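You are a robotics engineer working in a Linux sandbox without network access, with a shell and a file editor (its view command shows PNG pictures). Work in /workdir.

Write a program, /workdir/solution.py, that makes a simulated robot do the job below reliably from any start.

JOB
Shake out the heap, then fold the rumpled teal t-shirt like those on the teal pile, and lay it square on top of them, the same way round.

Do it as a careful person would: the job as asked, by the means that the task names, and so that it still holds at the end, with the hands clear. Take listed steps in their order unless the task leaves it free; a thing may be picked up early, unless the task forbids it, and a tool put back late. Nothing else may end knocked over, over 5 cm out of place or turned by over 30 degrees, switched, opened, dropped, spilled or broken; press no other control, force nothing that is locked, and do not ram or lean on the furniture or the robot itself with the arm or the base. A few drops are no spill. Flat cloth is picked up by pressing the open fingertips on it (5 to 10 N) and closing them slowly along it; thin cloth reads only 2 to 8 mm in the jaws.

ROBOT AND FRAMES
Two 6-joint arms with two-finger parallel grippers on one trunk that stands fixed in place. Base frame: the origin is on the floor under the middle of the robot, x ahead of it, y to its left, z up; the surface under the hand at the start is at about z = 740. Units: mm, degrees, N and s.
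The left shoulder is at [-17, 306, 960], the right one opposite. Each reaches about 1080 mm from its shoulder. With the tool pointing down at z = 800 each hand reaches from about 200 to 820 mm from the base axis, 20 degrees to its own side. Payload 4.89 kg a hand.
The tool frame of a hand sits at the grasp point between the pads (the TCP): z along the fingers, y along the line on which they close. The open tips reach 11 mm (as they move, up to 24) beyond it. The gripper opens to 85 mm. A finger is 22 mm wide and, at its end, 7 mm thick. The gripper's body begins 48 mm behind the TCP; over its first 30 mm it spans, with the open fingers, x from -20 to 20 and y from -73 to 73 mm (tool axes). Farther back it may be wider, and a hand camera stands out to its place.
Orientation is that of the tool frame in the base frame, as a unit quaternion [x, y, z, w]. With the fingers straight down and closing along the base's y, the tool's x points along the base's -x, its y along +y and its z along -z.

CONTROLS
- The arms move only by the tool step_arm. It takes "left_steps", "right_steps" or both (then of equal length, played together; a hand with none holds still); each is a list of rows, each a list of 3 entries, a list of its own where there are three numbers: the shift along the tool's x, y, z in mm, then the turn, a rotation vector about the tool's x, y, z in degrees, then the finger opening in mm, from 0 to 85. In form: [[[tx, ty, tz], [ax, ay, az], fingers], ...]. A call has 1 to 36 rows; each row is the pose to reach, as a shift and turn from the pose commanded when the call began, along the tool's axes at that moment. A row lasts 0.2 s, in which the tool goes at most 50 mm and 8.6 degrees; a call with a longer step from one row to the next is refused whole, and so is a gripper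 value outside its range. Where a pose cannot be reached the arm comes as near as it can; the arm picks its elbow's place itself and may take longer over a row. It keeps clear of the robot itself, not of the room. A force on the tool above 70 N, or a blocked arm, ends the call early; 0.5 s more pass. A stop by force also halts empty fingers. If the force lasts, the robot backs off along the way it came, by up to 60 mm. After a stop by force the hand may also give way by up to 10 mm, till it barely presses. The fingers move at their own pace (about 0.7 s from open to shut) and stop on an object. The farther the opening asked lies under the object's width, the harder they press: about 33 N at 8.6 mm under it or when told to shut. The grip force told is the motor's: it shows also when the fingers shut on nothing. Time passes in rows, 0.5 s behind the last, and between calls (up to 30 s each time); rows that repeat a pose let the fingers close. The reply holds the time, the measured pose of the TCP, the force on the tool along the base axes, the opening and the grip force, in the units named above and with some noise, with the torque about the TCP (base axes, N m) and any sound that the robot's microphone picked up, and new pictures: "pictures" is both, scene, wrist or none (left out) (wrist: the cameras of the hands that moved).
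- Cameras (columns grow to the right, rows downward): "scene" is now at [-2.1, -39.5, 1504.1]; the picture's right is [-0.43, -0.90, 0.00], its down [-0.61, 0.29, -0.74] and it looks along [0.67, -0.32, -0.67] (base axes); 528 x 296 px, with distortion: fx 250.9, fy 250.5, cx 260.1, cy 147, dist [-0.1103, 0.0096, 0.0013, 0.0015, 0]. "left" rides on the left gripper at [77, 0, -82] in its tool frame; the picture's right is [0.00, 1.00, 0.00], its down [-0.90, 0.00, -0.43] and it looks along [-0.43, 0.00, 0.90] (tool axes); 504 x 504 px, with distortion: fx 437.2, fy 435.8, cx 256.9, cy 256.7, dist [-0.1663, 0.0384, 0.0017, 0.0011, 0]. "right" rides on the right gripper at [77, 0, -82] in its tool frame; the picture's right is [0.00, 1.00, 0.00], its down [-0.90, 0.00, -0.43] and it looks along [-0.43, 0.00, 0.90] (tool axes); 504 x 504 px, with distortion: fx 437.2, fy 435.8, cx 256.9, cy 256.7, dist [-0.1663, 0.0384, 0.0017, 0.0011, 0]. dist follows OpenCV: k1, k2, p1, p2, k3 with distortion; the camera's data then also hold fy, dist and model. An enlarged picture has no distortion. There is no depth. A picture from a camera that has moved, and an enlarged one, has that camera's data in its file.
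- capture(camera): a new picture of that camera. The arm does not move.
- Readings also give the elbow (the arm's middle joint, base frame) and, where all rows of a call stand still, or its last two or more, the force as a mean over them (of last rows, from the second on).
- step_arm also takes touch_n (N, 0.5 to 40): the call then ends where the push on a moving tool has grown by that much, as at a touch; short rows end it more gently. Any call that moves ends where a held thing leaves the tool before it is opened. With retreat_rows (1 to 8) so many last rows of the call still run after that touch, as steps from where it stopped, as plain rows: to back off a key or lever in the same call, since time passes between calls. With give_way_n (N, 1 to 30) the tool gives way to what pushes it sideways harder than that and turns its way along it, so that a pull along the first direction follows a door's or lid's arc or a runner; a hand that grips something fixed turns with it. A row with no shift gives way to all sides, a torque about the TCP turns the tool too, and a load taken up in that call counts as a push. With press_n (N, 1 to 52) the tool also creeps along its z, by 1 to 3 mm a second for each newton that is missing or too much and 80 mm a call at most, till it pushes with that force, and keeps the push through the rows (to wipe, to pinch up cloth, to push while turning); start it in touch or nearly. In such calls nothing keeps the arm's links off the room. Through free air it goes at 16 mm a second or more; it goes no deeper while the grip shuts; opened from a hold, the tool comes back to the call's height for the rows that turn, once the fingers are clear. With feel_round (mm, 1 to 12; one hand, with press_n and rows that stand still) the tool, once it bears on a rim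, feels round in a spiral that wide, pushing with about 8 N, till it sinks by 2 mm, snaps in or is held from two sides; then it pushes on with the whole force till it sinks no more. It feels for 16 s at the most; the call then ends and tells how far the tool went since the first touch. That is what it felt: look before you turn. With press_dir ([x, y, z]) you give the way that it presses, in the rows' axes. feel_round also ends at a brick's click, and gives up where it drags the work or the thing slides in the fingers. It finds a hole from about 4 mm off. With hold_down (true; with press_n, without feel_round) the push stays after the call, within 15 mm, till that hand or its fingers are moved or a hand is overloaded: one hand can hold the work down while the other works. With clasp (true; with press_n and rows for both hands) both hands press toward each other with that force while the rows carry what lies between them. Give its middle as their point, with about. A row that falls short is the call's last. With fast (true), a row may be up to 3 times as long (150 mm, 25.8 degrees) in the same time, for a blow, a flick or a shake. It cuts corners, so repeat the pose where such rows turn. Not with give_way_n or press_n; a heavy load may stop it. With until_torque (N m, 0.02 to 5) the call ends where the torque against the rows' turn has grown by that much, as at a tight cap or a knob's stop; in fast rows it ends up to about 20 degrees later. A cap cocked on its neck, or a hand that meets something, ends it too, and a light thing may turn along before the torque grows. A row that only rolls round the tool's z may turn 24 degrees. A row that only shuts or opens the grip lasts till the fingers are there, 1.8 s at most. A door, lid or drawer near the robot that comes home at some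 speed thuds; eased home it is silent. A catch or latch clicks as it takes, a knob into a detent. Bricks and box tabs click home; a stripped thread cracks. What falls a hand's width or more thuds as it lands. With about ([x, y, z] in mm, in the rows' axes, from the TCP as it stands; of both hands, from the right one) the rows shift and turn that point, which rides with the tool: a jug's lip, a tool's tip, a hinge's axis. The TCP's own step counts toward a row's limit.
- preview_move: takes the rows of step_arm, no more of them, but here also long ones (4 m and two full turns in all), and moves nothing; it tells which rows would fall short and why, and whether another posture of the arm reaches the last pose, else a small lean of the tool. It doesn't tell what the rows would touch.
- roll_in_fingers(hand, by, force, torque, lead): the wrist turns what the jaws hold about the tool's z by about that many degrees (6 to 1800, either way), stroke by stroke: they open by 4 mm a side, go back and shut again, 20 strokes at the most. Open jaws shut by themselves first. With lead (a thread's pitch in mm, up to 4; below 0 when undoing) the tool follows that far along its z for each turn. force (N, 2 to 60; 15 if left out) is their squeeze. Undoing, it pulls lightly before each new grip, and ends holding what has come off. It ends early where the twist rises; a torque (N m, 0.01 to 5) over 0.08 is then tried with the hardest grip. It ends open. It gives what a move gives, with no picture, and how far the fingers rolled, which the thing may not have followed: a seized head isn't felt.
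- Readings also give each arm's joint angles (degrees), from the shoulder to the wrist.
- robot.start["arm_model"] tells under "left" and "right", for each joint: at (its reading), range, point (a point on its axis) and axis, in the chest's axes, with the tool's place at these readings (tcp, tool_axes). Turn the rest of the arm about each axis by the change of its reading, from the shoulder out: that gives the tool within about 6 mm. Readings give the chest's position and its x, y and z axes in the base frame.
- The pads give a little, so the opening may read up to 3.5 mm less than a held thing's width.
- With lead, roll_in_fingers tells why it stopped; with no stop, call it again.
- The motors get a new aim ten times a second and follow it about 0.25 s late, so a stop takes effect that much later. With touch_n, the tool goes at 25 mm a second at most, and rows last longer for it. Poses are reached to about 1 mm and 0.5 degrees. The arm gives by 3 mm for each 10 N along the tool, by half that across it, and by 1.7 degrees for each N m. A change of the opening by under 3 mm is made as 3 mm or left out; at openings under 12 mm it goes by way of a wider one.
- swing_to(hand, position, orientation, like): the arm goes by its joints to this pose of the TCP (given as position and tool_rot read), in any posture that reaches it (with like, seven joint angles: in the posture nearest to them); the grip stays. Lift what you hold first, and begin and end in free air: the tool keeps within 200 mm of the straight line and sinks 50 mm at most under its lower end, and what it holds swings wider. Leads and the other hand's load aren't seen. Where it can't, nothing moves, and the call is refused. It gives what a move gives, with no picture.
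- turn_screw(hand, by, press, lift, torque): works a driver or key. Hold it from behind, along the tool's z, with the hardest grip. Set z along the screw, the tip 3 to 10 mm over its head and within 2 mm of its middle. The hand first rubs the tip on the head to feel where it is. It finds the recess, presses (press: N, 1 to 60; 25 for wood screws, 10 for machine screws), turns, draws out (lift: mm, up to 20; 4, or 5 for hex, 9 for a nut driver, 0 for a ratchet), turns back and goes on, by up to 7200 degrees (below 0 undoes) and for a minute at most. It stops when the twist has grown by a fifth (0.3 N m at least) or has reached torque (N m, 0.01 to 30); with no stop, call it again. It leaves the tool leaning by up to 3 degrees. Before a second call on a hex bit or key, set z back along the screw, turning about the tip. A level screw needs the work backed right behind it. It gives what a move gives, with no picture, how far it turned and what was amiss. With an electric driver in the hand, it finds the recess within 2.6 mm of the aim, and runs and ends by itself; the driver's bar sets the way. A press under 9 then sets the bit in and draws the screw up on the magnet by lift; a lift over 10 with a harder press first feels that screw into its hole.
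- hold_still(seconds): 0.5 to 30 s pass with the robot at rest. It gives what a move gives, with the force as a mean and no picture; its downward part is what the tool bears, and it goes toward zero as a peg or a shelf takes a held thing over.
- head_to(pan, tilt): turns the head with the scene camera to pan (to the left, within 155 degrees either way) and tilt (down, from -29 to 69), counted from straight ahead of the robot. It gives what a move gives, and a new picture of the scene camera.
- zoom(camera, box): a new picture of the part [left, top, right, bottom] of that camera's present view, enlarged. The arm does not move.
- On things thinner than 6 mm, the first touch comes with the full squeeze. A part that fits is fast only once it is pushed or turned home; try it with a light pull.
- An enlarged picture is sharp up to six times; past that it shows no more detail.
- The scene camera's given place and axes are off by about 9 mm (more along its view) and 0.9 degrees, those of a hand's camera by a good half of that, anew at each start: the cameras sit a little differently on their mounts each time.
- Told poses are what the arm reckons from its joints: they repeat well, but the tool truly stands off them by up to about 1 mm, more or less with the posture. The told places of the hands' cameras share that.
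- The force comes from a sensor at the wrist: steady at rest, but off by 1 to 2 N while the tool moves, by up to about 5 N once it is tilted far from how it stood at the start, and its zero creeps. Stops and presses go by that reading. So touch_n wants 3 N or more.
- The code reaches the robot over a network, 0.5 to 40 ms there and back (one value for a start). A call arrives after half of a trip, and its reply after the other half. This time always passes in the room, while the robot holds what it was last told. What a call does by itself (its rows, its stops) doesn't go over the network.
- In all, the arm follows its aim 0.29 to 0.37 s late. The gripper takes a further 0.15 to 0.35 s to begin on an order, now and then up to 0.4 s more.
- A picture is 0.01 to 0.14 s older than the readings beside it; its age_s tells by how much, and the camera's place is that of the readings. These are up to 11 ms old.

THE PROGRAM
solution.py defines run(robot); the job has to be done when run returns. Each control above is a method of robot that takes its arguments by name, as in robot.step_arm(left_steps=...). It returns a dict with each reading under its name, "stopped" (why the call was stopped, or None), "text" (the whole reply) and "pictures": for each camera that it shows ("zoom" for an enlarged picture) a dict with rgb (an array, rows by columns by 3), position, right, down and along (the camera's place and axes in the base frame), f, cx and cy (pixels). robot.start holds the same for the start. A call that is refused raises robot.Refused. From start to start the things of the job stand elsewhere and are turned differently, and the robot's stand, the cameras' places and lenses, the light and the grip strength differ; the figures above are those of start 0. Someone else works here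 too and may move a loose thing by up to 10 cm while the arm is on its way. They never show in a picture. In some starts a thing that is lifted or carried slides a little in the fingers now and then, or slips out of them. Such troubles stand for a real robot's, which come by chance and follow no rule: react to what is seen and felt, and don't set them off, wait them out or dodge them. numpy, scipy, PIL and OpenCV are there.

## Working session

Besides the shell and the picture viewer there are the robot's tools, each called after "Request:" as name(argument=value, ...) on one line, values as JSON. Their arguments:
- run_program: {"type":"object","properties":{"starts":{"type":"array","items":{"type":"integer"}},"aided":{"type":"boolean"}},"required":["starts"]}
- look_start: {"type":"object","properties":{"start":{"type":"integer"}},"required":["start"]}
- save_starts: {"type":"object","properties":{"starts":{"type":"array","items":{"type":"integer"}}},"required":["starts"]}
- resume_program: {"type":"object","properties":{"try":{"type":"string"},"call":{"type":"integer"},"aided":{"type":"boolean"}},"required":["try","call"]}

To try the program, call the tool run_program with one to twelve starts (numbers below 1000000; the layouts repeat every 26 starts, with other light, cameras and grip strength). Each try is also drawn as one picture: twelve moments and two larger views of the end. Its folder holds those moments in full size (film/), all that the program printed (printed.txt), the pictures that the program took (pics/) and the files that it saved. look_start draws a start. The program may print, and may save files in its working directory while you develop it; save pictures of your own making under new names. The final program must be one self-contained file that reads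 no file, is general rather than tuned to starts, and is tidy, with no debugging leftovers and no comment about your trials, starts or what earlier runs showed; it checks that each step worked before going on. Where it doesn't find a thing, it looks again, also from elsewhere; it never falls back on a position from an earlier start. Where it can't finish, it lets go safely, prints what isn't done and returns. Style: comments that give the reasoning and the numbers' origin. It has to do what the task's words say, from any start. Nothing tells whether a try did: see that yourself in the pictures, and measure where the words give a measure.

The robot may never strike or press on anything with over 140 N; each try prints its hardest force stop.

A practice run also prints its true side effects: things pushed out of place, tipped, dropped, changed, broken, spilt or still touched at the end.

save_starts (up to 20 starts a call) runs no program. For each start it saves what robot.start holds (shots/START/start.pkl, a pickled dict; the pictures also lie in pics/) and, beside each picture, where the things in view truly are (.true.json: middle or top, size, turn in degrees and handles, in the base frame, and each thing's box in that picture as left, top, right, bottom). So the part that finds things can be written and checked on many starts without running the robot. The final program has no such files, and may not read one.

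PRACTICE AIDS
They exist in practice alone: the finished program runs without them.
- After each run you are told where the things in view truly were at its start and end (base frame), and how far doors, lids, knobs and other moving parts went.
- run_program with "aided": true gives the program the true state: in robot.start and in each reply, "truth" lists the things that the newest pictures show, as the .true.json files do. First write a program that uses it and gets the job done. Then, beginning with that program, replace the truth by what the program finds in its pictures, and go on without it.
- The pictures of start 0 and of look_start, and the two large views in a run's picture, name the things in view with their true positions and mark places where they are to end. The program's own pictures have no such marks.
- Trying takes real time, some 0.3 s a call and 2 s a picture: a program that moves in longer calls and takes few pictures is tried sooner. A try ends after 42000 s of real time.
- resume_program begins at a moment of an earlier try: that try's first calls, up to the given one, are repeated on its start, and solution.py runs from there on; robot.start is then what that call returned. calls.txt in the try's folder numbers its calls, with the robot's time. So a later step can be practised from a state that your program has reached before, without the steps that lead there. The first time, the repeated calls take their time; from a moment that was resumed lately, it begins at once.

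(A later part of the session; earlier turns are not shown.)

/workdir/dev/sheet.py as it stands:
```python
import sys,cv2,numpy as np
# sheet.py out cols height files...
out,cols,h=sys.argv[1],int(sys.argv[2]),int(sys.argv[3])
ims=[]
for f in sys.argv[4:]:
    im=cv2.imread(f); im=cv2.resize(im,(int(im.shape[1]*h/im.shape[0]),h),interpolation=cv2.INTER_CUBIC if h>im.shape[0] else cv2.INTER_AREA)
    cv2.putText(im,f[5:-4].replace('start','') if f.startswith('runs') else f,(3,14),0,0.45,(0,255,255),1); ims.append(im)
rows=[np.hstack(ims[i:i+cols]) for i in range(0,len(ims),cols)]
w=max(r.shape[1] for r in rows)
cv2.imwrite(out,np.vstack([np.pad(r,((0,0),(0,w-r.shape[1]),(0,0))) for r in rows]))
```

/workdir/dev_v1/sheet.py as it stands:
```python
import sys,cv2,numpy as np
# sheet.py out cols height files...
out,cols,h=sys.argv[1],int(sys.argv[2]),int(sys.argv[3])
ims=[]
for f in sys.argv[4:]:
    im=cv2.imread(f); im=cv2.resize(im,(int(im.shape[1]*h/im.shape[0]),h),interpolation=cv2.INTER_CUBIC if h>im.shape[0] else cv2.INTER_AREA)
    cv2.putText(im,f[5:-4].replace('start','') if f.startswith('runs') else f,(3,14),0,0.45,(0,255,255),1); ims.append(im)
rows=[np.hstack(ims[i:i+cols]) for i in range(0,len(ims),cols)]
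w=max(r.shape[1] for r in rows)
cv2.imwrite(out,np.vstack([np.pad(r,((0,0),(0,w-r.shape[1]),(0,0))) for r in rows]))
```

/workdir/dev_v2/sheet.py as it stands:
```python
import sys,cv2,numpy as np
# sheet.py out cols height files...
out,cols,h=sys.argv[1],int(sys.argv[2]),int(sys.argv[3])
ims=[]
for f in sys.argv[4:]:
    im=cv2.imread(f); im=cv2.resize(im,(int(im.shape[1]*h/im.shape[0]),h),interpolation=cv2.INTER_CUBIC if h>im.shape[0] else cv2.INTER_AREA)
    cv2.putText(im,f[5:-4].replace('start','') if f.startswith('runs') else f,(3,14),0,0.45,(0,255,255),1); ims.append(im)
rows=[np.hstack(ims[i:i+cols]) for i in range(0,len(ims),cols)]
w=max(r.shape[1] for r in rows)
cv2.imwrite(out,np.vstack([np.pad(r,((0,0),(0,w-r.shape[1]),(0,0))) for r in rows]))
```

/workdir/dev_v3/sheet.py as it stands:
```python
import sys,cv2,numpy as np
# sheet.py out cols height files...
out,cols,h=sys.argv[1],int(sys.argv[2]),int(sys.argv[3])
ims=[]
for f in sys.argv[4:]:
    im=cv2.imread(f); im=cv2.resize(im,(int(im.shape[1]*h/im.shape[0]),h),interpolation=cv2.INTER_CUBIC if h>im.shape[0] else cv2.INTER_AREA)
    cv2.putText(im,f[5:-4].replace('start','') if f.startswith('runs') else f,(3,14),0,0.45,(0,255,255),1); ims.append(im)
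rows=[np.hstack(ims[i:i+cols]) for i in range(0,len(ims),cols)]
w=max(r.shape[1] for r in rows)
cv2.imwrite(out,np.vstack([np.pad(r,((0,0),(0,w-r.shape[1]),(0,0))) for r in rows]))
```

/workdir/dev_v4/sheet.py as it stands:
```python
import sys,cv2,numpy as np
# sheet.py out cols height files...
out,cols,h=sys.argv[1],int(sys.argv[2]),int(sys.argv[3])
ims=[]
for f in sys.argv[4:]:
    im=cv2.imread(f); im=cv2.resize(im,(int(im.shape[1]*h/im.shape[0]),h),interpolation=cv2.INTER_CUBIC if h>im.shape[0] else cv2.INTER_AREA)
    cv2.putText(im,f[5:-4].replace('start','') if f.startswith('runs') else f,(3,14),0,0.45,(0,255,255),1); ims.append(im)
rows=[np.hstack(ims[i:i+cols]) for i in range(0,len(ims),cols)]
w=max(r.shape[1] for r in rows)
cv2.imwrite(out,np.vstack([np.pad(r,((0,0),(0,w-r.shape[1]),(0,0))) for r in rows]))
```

View /workdir/view/a.png

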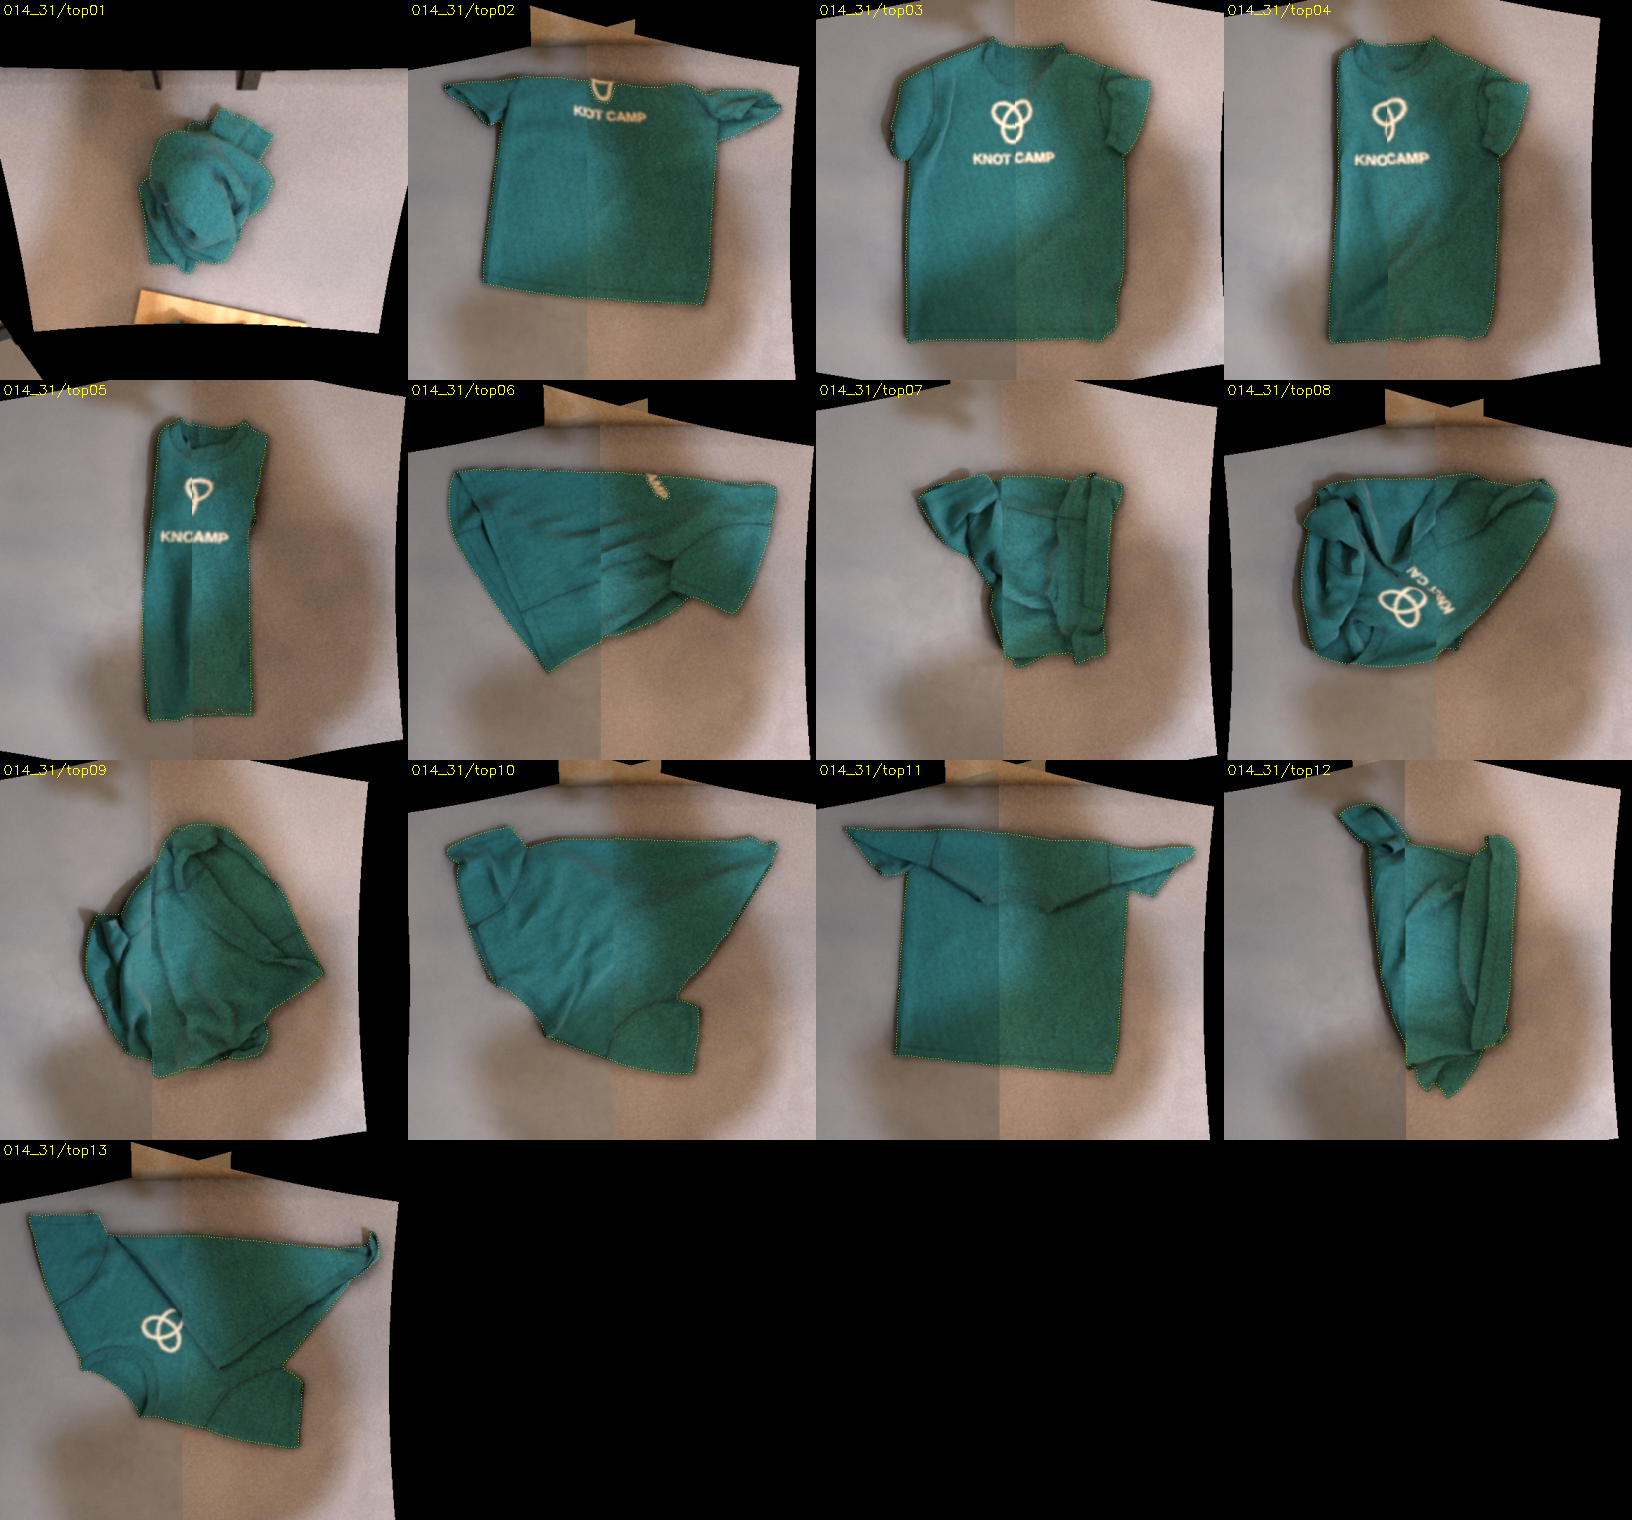

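```bash
cd /workdir; for k in 33 38 42 43 44 45 46 48 49 50; do echo "=== $k"; grep -v '^ *$' runs/014_start$k/printed.txt | sed '/solution.py/,$d' | grep -vE '^    truth|shift|piles|^\[pinched|^\[survey|^pile|^\[end|shake_and_lay t' | cut -c1-150 | awk '/^>>/{printf "%s ", $0; next} {print}'; done
```

```text
=== 33
layout 7 {'DRAW_FROM': (1.2, 0.9), 'DRAW': ((0.98, 0.78), (0.72, 0.6), (0.42, 0.4), (0.15, 0.19)), 'cap': 340}
>> find_shirt t 18.8 >> shake_out t 24.5     not spread; hem True area 103739.6
>> lay_out t 59.9     spread True 430.3 [286.  98.] 0.6 L [146. 159. 161. 191. 194. 164.] R [159. 160. 157. 187. 202. 167.] hem True
>> fold_side t 85.8 1     spread True 430.9 [287.6 103.2] 0.8 L [85. 80. 76. 77. 80. 85.] R [157. 159. 158. 191. 204. 167.] hem False
>> fold_side t 108.2 -1     spread True 431.9 [283. 102.] -0.1 L [74. 72. 70. 69. 72. 74.] R [96. 95. 93. 89. 88. 89.] hem False
>> put_on_pile t 132.2 [stack 8] real 4611 t 158 L z1022.7 F0.8 o24.4 g0 R z1132.8 F-0.3 o24.0 g0
    excess [-1.5 -1.9  7.5 -1. ] overhang 1.8 collar [119.3  15. ] print 3163
inspect None
RESULT None
=== 38
layout 12 {'HEM_FLAP': ((0.72, 0.57), (0.35, 0.27)), 'CREASE_INSET': (1, 4), 'cap': 340}
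>> find_shirt t 19.2 >> shake_out t 25.1     spread False 311.1 [532.   68.3] 6.9 L [136. 171. 145. 158. 203.   0.] R [142. 157. 191. 206. -88.   0.] hem True
>> lay_out t 60.5     spread True 432.8 [289.1 107.7] -2.1 L [150. 159. 158. 199. 203. 160.] R [161. 159. 158. 167. 190. 182.] hem True
>> fold_side t 85.5 1     spread True 431.4 [288.4 116.3] -2.3 L [80. 88. 86. 85. 89. 92.] R [157. 158. 159. 170. 193. 179.] hem True
>> fold_side t 108.4 -1     spread True 429.1 [287.3  92.6] -0.7 L [102. 101.  99.  97.  96.  94.] R [86. 80. 78. 79. 85. 87.] hem False
>> put_on_pile t 127.4 [stack 8] real 4908 t 155 L z1023.1 F0.2 o24.4 g0 R z1131.7 F-0.4 o24.1 g0
    excess [-0.5  4.1  5.3  8.2] overhang 1.9 collar [116.8  -7.5] print 3365
inspect None
RESULT None
=== 42
layout 16 {'DRAW_FROM': (1.12, 0.96), 'DRAW': ((0.92, 0.86), (0.7, 0.66), (0.4, 0.42), (0.15, 0.2)), 'HEM_FLAP': ((0.72, 0.57), (0.35, 0.27)), 'CREASE
>> find_shirt t 18.3 >> shake_out t 24.2     not spread; hem True area 101870.4
>> lay_out t 65.7     spread True 431.7 [287.3 105.4] -1.0 L [154. 160. 158. 176. 194. 159.] R [157. 160. 159. 174. 187. 171.] hem True
>> fold_side t 89.9 1     spread True 429.8 [288.2 115.4] -1.0 L [97. 88. 84. 85. 89. 90.] R [156. 158. 160. 181. 194. 170.] hem False
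>> fold_side t 112.7 -1     spread True 429.9 [285.6 112. ] -1.5 L [92. 90. 84. 81. 81. 80.] R [98. 93. 91. 88. 88. 88.] hem False
>> put_on_pile t 135.0 [stack 8] real 5153 t 161 L z1024.3 F0.5 o23.9 g0 R z1131.1 F-0.4 o23.9 g0
    excess [ 1.  -5.5  3.8 -6.1] overhang 6.9 collar [115.    4.5] print 3609
inspect None
RESULT None
=== 43
layout 17 {'DRAW_FROM': (1.2, 0.9), 'DRAW': ((0.98, 0.78), (0.72, 0.6), (0.42, 0.4), (0.15, 0.19)), 'HEM_FLAP': ((0.72, 0.57), (0.35, 0.27)), 'CREASE_
>> find_shirt t 19.5 >> shake_out t 25.4     spread False 306.8 [532.8  59.6] 10.0 L [132. 174. 146. 172. 198.   0.] R [ 142.  158.  205.  169. -126.    0.] hem True
>> lay_out t 54.4     spread True 424.8 [288.1 100.3] -1.8 L [152. 155. 151. 174. 167. 137.] R [158. 155. 153. 168. 191. 160.] hem True
>> fold_side t 82.2 1     spread True 427.1 [288.4 111.5] 0.7 L [92. 89. 89. 87. 91. 94.] R [157. 158. 158. 190. 205. 166.] hem False
>> fold_side t 105.1 -1     spread True 425.4 [288.   93.1] 2.0 L [100. 100.  99.  96.  96.  94.] R [94. 86. 82. 82. 87. 89.] hem False
>> put_on_pile t 127.8 [stack 8] real 4467 t 154 L z1023.0 F-1.0 o23.5 g0 R z1130.9 F-0.5 o24.5 g0
    excess [ 4.8 18.5  2.4 -4.2] overhang 5.3 collar [111.8 -19.4] print 3427
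inspect None
RESULT None
=== 44
layout 18 {'DRAW_FROM': (1.12, 0.96), 'DRAW': ((0.92, 0.86), (0.7, 0.66), (0.4, 0.42), (0.15, 0.2)), 'TOE_IN': 18.0, 'redo': True, 'cap': 340}
>> find_shirt t 19.3 >> shake_out t 25.2     spread False 311.4 [523.9 107.9] -4.1 L [149. 159. 167. 252.   0.   0.] R [168. 164. 153. 198.   0.   0.] hem True
>> lay_out t 61.0     spread True 435.2 [286.1 101.9] -1.1 L [154. 159. 159. 173. 183. 168.] R [162. 160. 158. 180. 192. 167.] hem True
>> fold_side t 89.8 1     spread True 428.8 [294.8 118.4] 0.3 L [75. 74. 75. 73. 79. 84.] R [155. 158. 160. 200. 206. 171.] hem False
>> fold_side t 112.8 -1     spread False 423.4 [300.5  59.8] 7.1 L [ 95. 100.  98.  88.  84.  81.] R [48. 47. 57. 63. 73. 83.] hem False
>> shake_out t 135.6     not spread; hem True area 90357.3
>> lay_out t 165.6     spread False 260.6 [416.7  61.6] 21.0 L [48. 22. 53.  0.  0.  0.] R [127. 165. 187.   0.   0.   0.] hem False
>> shake_out t 188.6     spread False 301.5 [566.5 154.5] -22.8 L [107. 206. 147.  58.   0.   0.] R [128. 192. 117.  97.   0.   0.] hem False
>> shake_out t 213.1     not spread; hem True area 97049.4
>> lay_out t 243.4     not spread; hem True area 63599.9
>> lay_out t 269.4     spread False 285.0 [294.4 121.7] -14.3 L [155. 154. 136.  57.   0.   0.] R [130. 159. 110. 101.   0.   0.] hem True
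>> lay_out t 296.9     spread False 300.4 [287.4 151.3] -16.9 L [135. 165. 141.  79.   0.   0.] R [132. 190. 114. 108.   0.   0.] hem True
>> lay_out t 326.0 ecent call last):
=== 45
layout 19 {'DRAW_FROM': (1.2, 0.9), 'DRAW': ((0.98, 0.78), (0.72, 0.6), (0.42, 0.4), (0.15, 0.19)), 'STRIP_SPREAD': 50.0, 'cap': 340, 'faults': (('sha
>> find_shirt t 20.4 >> shake_out t 27.3 FAULT ('shake_and_lay', 1, 1, ('left',), 0)
[fault] real 1539 t 58 L z1200.6 F0.1 o0.0 g33 R z1202.9 F-0.8 o2.0 g41
Setback: the left hand holds no cloth.
>> put_down t 58.2 >> find_shirt t 65.0     spread False 147.5 [ 637.4 -121.9] -13.8 L [61. 93.  0.  0.  0.  0.] R [62. 53.  0.  0.  0.  0.] hem False
>> shake_out t 72.6     spread False 350.6 [488.   67.2] 1.7 L [ 72. 166. 170. 144. 121.   0.] R [117. 107.  83.  63.  79.   0.] hem False
>> shake_out t 97.2 >> draw_nearer t 97.2 >> find_shirt t 113.3     spread False 154.4 [520.8  69.7] -14.7 L [112. 126.   0.   0.   0.   0.] R [19. 47.  0.  0.  0.  0.] hem False
>> shake_out t 120.2     spread False 257.5 [617.3 -21. ] 33.4 L [75. 77. 75. 63.  0.  0.] R [84. 90. 63. -3.  0.  0.] hem False
>> shake_out t 146.1     not spread; hem True area 76435.9
>> lay_out t 178.1     spread False 360.9 [351.8  53.4] 4.1 L [121. 119.  93.  80.  79.   0.] R [109.  93.  85. 104. 101.   0.] hem True
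>> lay_out t 200.3     spread False 287.1 [329.3  25.1] 40.6 L [115. 242. 173. 118.  59.   0.] R [154. 174.  75.  26. -19.   0.] hem True
>> lay_out t 232.3 Setback: an arm fell short.
>> put_down t 243.8 >> find_shirt t 250.0     spread False 303.7 [269.5 128.5] -45.3 L [143. 133. 137. 141.   0.   0.] R [23. 60. 92. 88.  0.  0.] hem False
>> shake_out t 257.2     spread False 294.4 [580.8  85.6] 38.0 L [110. 172. 139. 101.  52.   0.] R [272. 263. 126.  33. -46.   0.] hem True
>> lay_out t 308.9     spread True 418.9 [287.5 131.3] -4.0 L [116. 120. 116. 140. 160. 129.] R [182. 158. 155. 175. 147. 120.] hem True
>> fold_side t 339.6 1 === 46
layout 20 {'DRAW_FROM': (1.12, 0.96), 'DRAW': ((0.92, 0.86), (0.7, 0.66), (0.4, 0.42), (0.15, 0.2)), 'CREASE_INSET': (1, 4), 'cap': 340, 'faults': (('
>> find_shirt t 19.2 >> shake_out t 25.2     spread False 304.9 [547.  46.] 18.4 L [117. 182. 137. 123. 161.   0.] R [137. 165. 273.  93. -60.   0.] hem True
>> lay_out t 61.7 FAULT ('lay_out', 1, 1, ('right',), 0.6)
[fault] real 2366 t 84 L z1187.5 F-0.3 o3.1 g26 R z1188.7 F0.3 o0.0 g21
Setback: the right hand holds no cloth.
>> put_down t 84.0 >> find_shirt t 92.0     spread False 264.4 [289.9 243.3] -21.2 L [ 45. 115.  79.  80.   0.   0.] R [42. 64. 36. -9.  0.  0.] hem False
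>> shake_out t 99.3     spread False 375.4 [692.8 260. ] -67.2 L [136. 100.  53.  18.  -7. -26.] R [114. 139. 131. 134. 153. 100.] hem True
>> lay_out t 128.4 Setback: an arm fell short.
>> put_down t 141.8 >> find_shirt t 148.0     spread False 279.5 [398.7  48.1] -4.3 L [29. 12. 94. 80.  0.  0.] R [125. 143. 143. 144.   0.   0.] hem True
>> lay_out t 155.7     spread False 323.7 [278.8  87.2] -4.9 L [142. 150. 190. 194.  52.   0.] R [123. 112. 132. 132. -25.   0.] hem True
>> lay_out t 186.9 Setback: an arm fell short.
>> put_down t 199.7 Setback while letting go: an arm fell short.
>> put_down t 203.1 >> find_shirt t 204.6     spread False 277.8 [392.8  65.6] 17.9 L [71. 73. 78. 80.  0.  0.] R [78. 53. 46. -7.  0.  0.] hem False
>> shake_out t 212.1     spread False 361.4 [478.9 106.8] 17.5 L [ 75. 147. 167. 119.  83.   0.] R [159. 125. 181. 202. 135.   0.] hem True
>> lay_out t 241.6     spread False 339.5 [268.7  96.3] 2.3 L [130. 128. 149. 160.  67.   0.] R [131. 131. 161. 159.  63.   0.] hem True
>> lay_out t 269.8     spread False 360.5 [450.9 -90.5] 77.9 L [159. 188. 148. 199. 128.  58.] R [ 92. 181. 227. 110.  64. -12.] hem True
>> lay_out t 301.3     spread False 328.7 [373.7 -45.9] 12.7 L [ 87. 160. 147. 102.  74.   0.] R [ 41.  56.  56.  82. -11.   0.] hem True
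>> lay_out t 328.0 ecent call last):
=== 48
layout 22 {'DRAW_FROM': (1.2, 0.9), 'DRAW': ((0.98, 0.78), (0.72, 0.6), (0.42, 0.4), (0.15, 0.19)), 'CREASE_INSET': (1, 4), 'cap': 340, 'faults': (('f
>> find_shirt t 19.4 >> shake_out t 25.3     spread False 309.2 [530.3  59.7] 10.4 L [140. 176. 148. 173. 203.   0.] R [ 140.  158.  206.  172. -139.    0.] hem True
>> lay_out t 61.1     spread True 427.2 [287.9  94.7] -1.8 L [148. 157. 158. 187. 189. 151.] R [153. 156. 157. 161. 174. 156.] hem True
>> fold_side t 88.2 1     spread True 431.8 [288.4 103.2] -2.3 L [92. 90. 90. 92. 94. 96.] R [155. 159. 157. 164. 180. 163.] hem False
>> fold_side t 111.2 -1 FAULT ('fold_side', 2, 2, ('left',), 0)
[fault] real 3895 t 130 L z937.7 F0.1 o0.0 g24 R z938.1 F-0.5 o3.2 g9
Setback: the left hand holds no cloth.
>> put_down t 129.5 >> find_shirt t 135.8     spread False 388.1 [332.  -86.3] 35.6 L [179. 217. 172. 136. 106.  86.] R [-77. -86. -71.  40.  15.  -4.] hem False
>> shake_out t 143.3     not spread; hem False area 78511.9
>> shake_out t 181.2 >> draw_nearer t 181.2 >> find_shirt t 198.1     not spread; hem False area 55146.7
>> shake_out t 205.0     not spread; hem False area 113664.5
>> shake_out t 237.8     not spread; hem True area 83923.8
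>> lay_out t 265.5     spread False 324.3 [324.8 124.2] -34.9 L [149. 119.  70.  24. -13.   0.] R [117. 153. 105.  87.  73.   0.] hem True
>> lay_out t 295.4     spread False 375.4 [352.2  64.6] 12.7 L [209. 201. 198. 161. 116.  65.] R [156. 163. 173. 113.  64.  55.] hem False
>> shake_out t 325.6     return self.shake_out(shape)
           ~~~~~~~~~~~~~~^^^^^^^
=== 49
layout 23 {'TOE_IN': 18.0, 'cap': 340, 'faults': (('put_on_pile', 1, 2, ('left',), 0),)}
>> find_shirt t 18.8 >> shake_out t 24.8     not spread; hem True area 103043.7
>> lay_out t 55.3     spread True 428.0 [293.2 106.5] -1.4 L [143. 156. 159. 168. 188. 153.] R [148. 157. 153. 159. 176. 180.] hem True
>> fold_side t 83.7 1     spread True 427.3 [292.3 133.1] -1.6 L [79. 74. 73. 76. 78. 84.] R [152. 159. 158. 165. 182. 187.] hem False
>> fold_side t 106.8 -1     spread True 429.3 [289.  113.3] -0.7 L [78. 80. 78. 77. 74. 74.] R [88. 83. 80. 78. 81. 87.] hem False
>> shake_by_collar t 124.8     spread True 427.0 [314.9  99.1] 1.1 L [115. 107. 107. 134. 114.  88.] R [120. 128. 120. 106. 126. 109.] hem False
>> fold_side t 161.0 1     spread True 422.7 [319.5 122.9] -2.0 L [92. 92. 89. 89. 94. 90.] R [134. 136. 127. 114. 132. 113.] hem False
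>> fold_side t 183.2 -1     spread True 424.8 [315.1  85. ] 1.8 L [99. 99. 99. 95. 92. 86.] R [80. 77. 78. 83. 89. 95.] hem False
>> put_on_pile t 205.4 FAULT ('put_on_pile', 1, 2, ('left',), 0)
[fault] real 6123 t 223 L z982.0 F1.6 o0.0 g32 R z981.3 F-0.6 o6.5 g32
Setback: the left hand holds no cloth.
>> put_down t 223.1 >> find_shirt t 230.9     spread False 156.5 [481.9 -15.6] 25.5 L [135. 154.  51.   0.   0.   0.] R [-12.  10. -51.   0.   0.   0.] hem False
>> shake_out t 238.6     not spread; hem False area 86293.7
>> shake_out t 264.6     not spread; hem False area 109340.8
>> shake_out t 295.9     spread False 348.9 [520.3 182.4] -33.9 L [156. 173. 206. 117.  30. -31.] R [109. 123. 146. 132.  93.  56.] hem True
>> lay_out t 321.9 ecent call last):
=== 50
layout 24 {'DRAW_FROM': (1.12, 0.96), 'DRAW': ((0.92, 0.86), (0.7, 0.66), (0.4, 0.42), (0.15, 0.2)), 'cap': 340, 'faults': (('put_on_pile', 1, 3, ('ri
>> find_shirt t 18.2 >> shake_out t 24.0     not spread; hem True area 102619.2
>> lay_out t 54.3     spread True 428.2 [286.2 104.9] -2.9 L [150. 154. 155. 167. 186. 160.] R [160. 156. 151. 147. 171. 170.] hem True
>> fold_side t 81.8 1     spread True 427.9 [287.  121.9] -3.2 L [84. 86. 84. 81. 85. 87.] R [160. 159. 156. 159. 181. 174.] hem False
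>> fold_side t 104.4 -1     spread False 424.5 [286.9  68.3] 3.1 L [125. 113. 100.  89.  82.  77.] R [51. 49. 52. 58. 72. 81.] hem False
>> shake_out t 126.5     not spread; hem False area 91675.1
>> shake_out t 155.5     not spread; hem False area 101438.1
>> shake_out t 190.2     spread False 349.8 [480.4  59.6] 20.5 L [ 93. 161. 174. 129.  67.   0.] R [ 63. 142. 222. 232.  54.   0.] hem True
>> lay_out t 212.6     spread False 318.9 [375.4  -5.9] 13.9 L [186. 166. 137.  99.  59.   0.] R [ 95. 113. 104.  92. -18.   0.] hem True
>> lay_out t 240.0     spread False 212.3 [292.6  35.6] 4.0 L [204. 170.  84.   0.   0.   0.] R [104. 121.  59.   0.   0.   0.] hem False
>> shake_out t 271.6     not spread; hem False area 65106.6
>> shake_out t 313.9     not spread; hem False area 72623.7
>> shake_out t 336.9 
```

```bash
cd /workdir; f=""; for k in 30 33 38 42 43; do f="$f runs/014_start$k/top03.png runs/014_start$k/top04.png runs/014_start$k/top05.png $(ls runs/014_start$k/top*.png | tail -1)"; done; python3 dev/sheet.py view/a.png 4 360 $f
```

```text
(no output)
```

View /workdir/view/a.png

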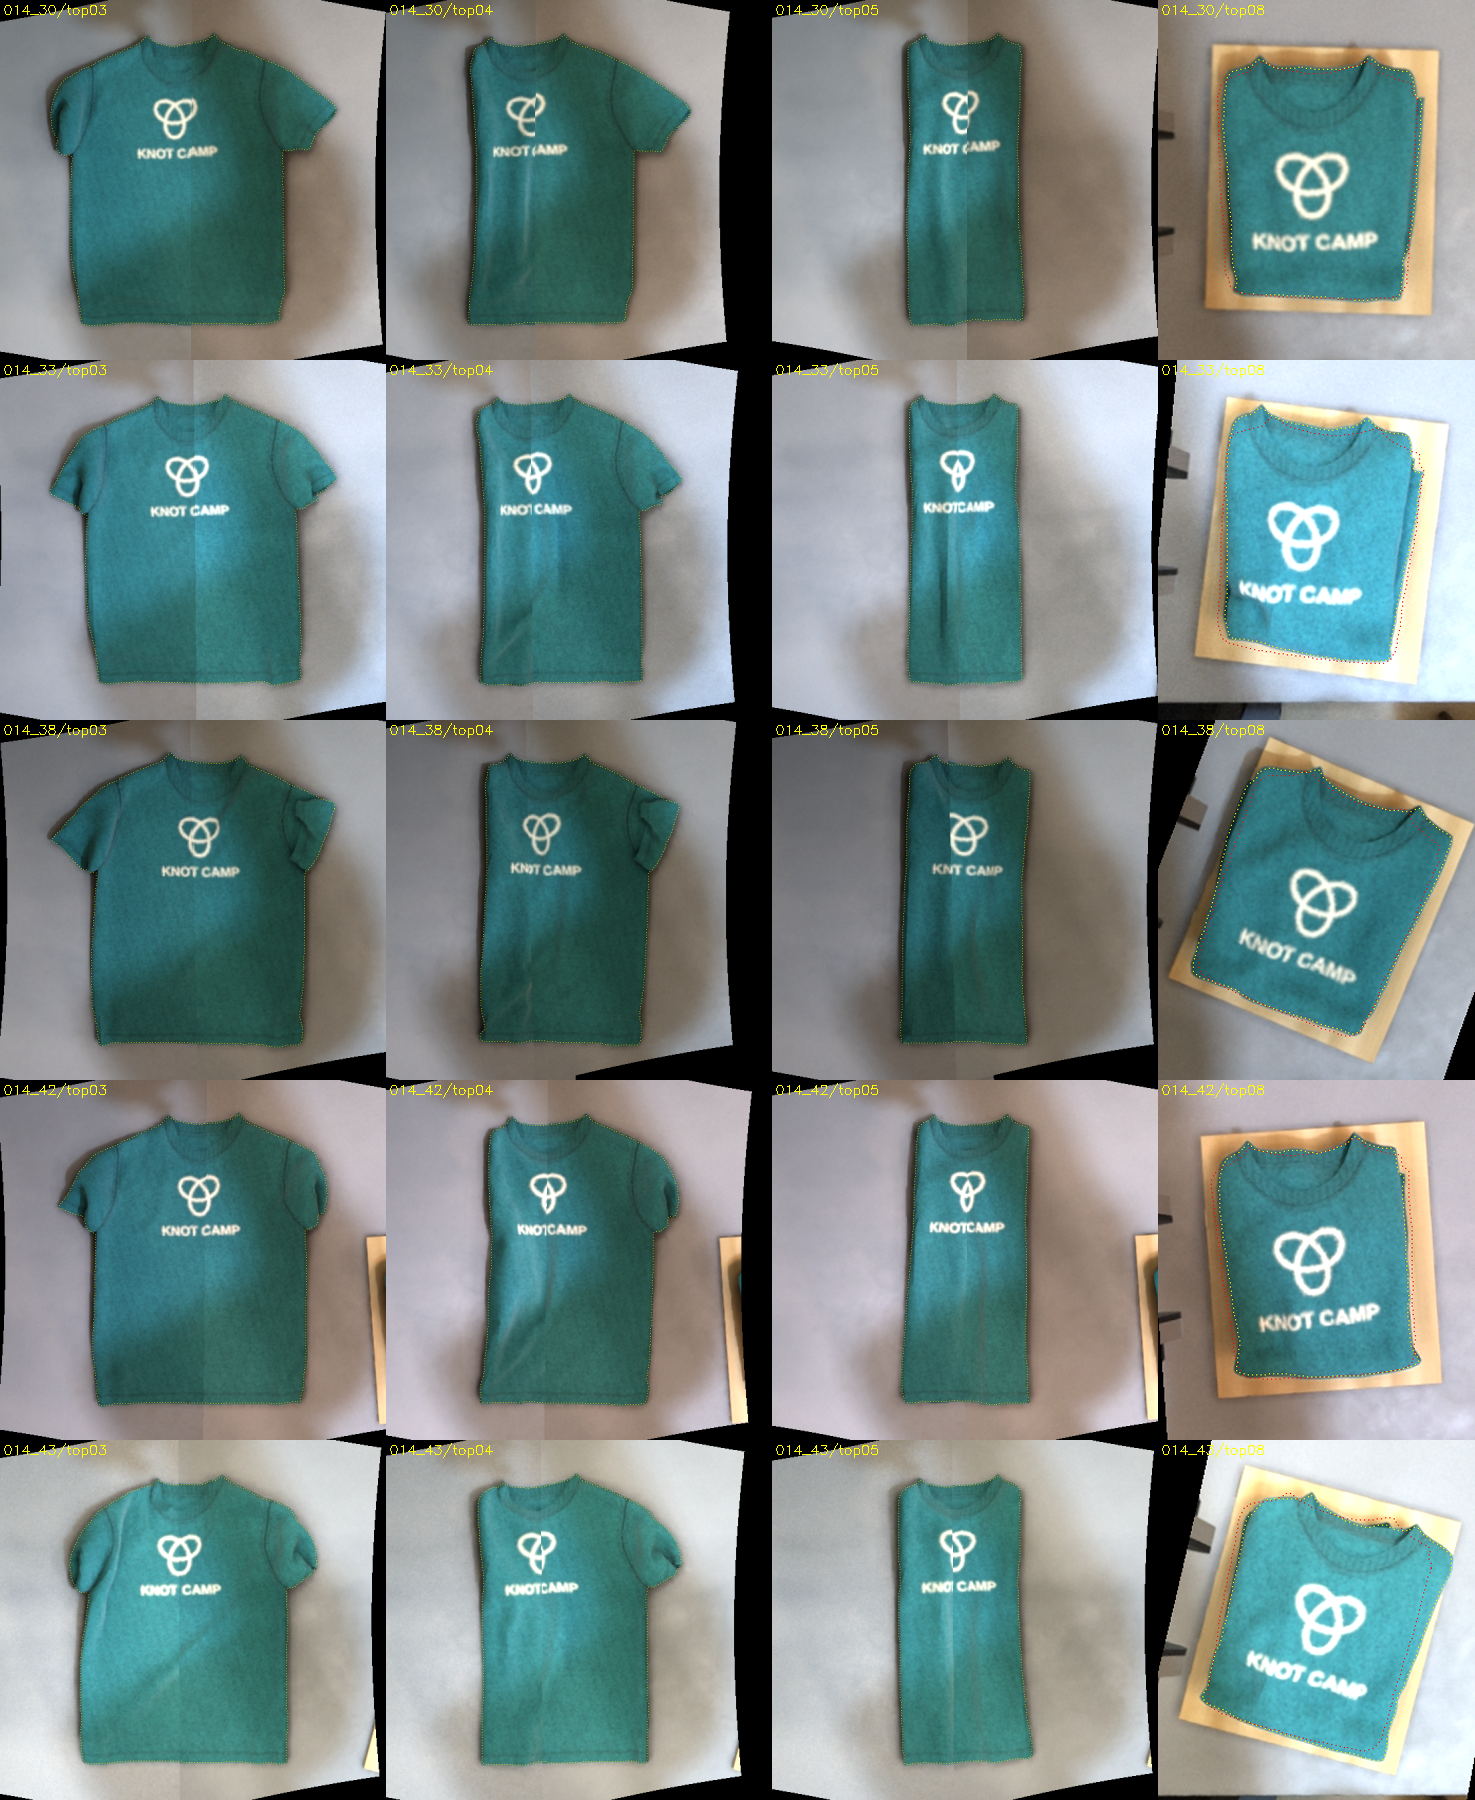

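```bash
cd /workdir; f=""; for k in 44 49 50; do f="$f runs/014_start$k/top03.png runs/014_start$k/top04.png runs/014_start$k/top05.png runs/014_start$k/top06.png"; done; python3 dev/sheet.py view/a.png 4 400 $f runs/014_start49/top0{7,8}.png runs/014_start49/side*.png
```

```text
(no output)
```

View /workdir/view/a.png

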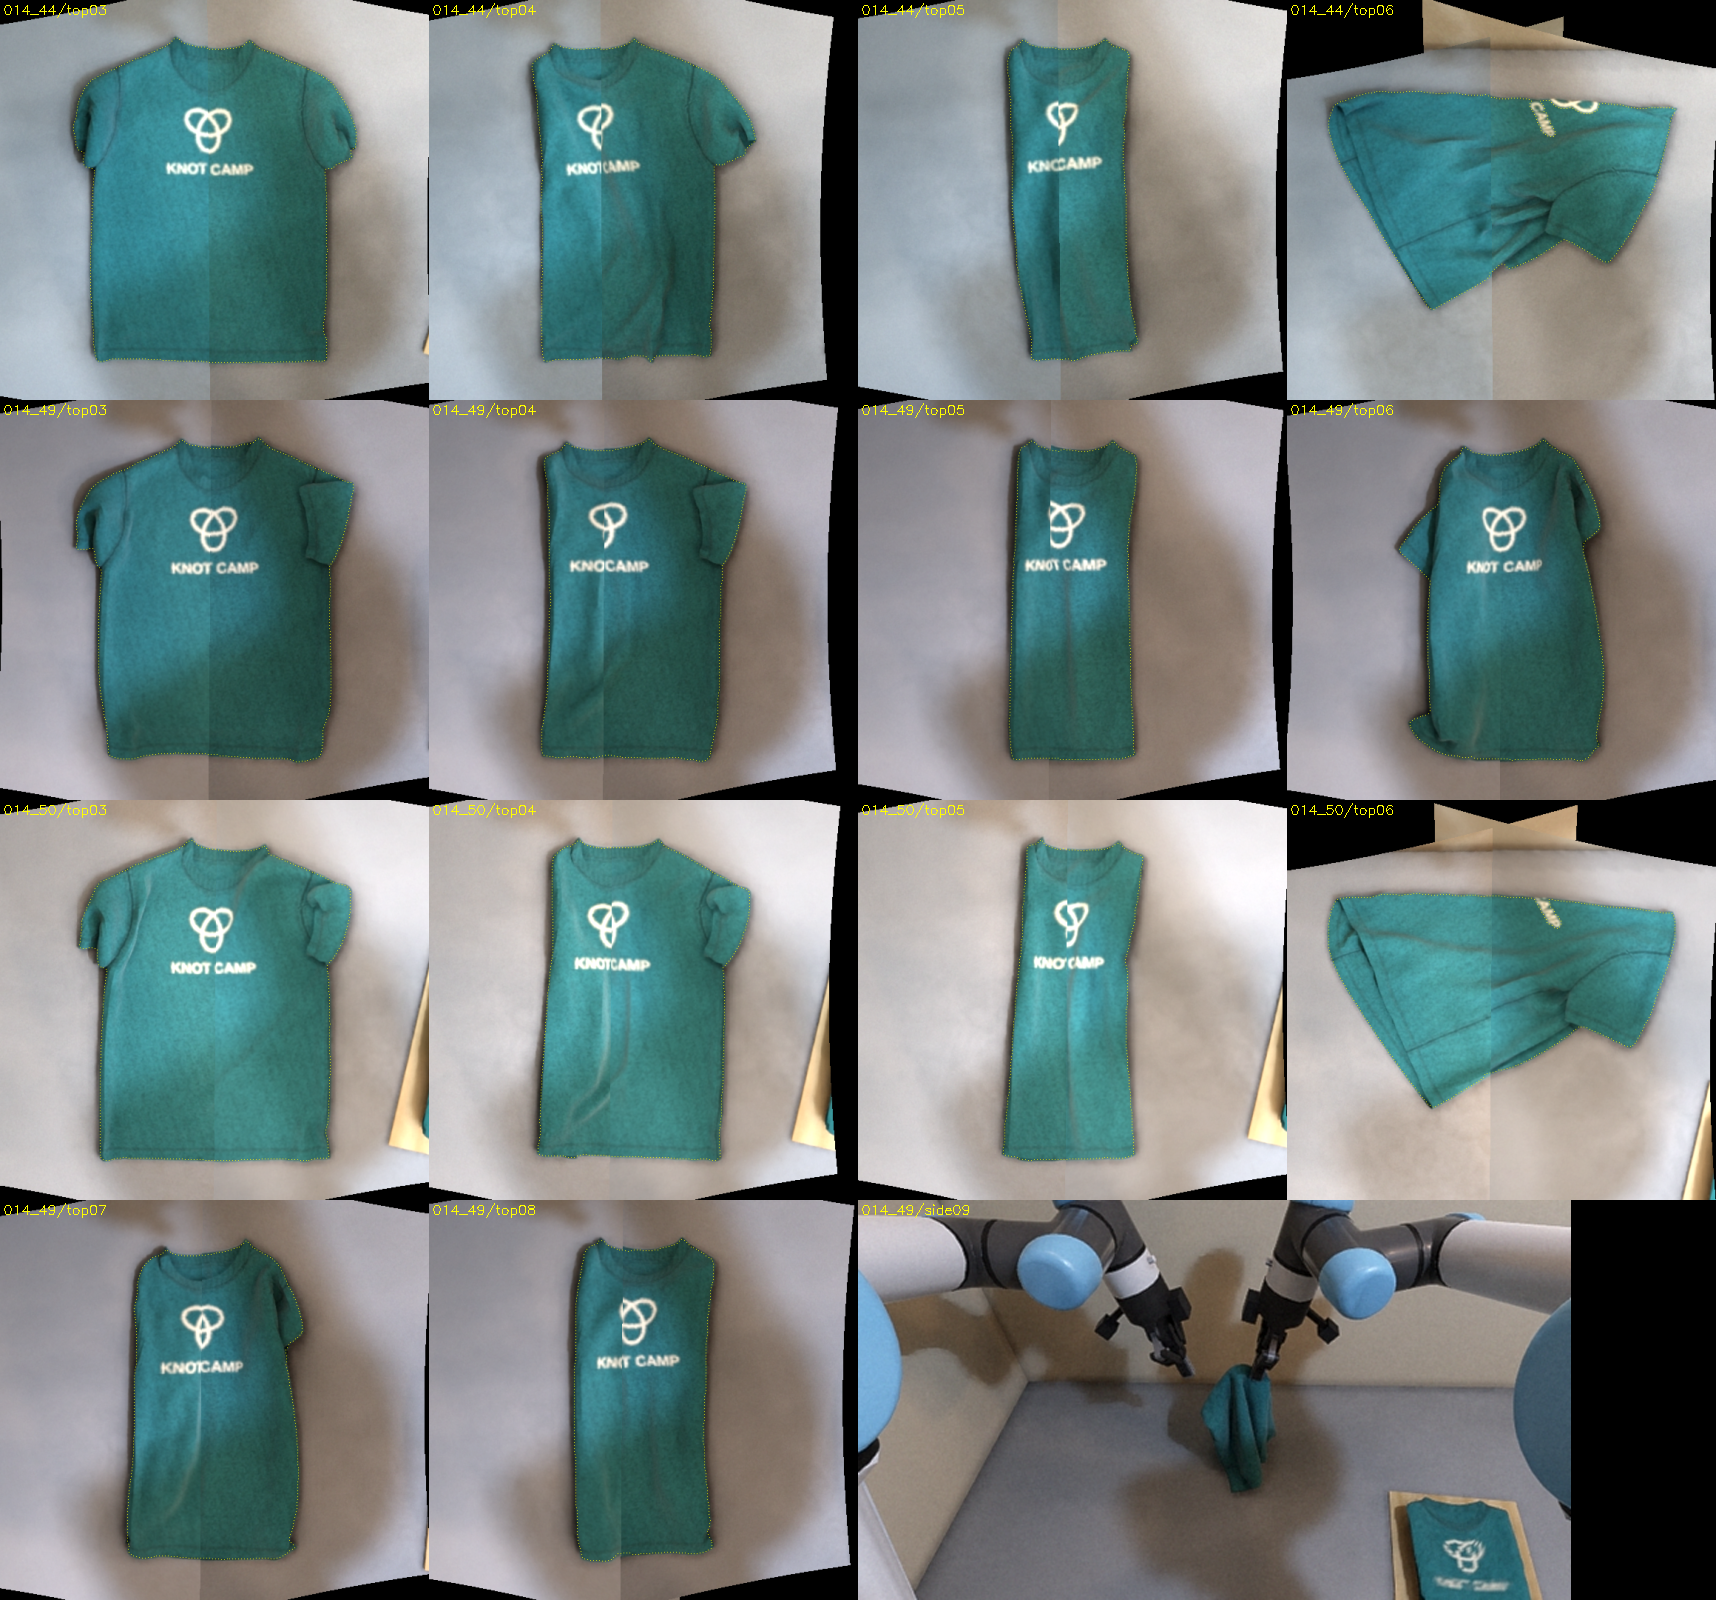

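```bash
cd /workdir; python3 dev/sheet.py view/a.png 6 280 $(ls runs/014_start44/top*.png | tail -n +6) $(ls runs/014_start45/top*.png | tail -n +2)  $(ls runs/014_start46/top*.png | tail -n +3); python3 dev/sheet.py view/b.png 6 280 $(ls runs/014_start48/top*.png | tail -n +5) $(ls runs/014_start49/top*.png | tail -n +9)  $(ls runs/014_start50/top*.png | tail -n +6)
```

```text
(no output)
```

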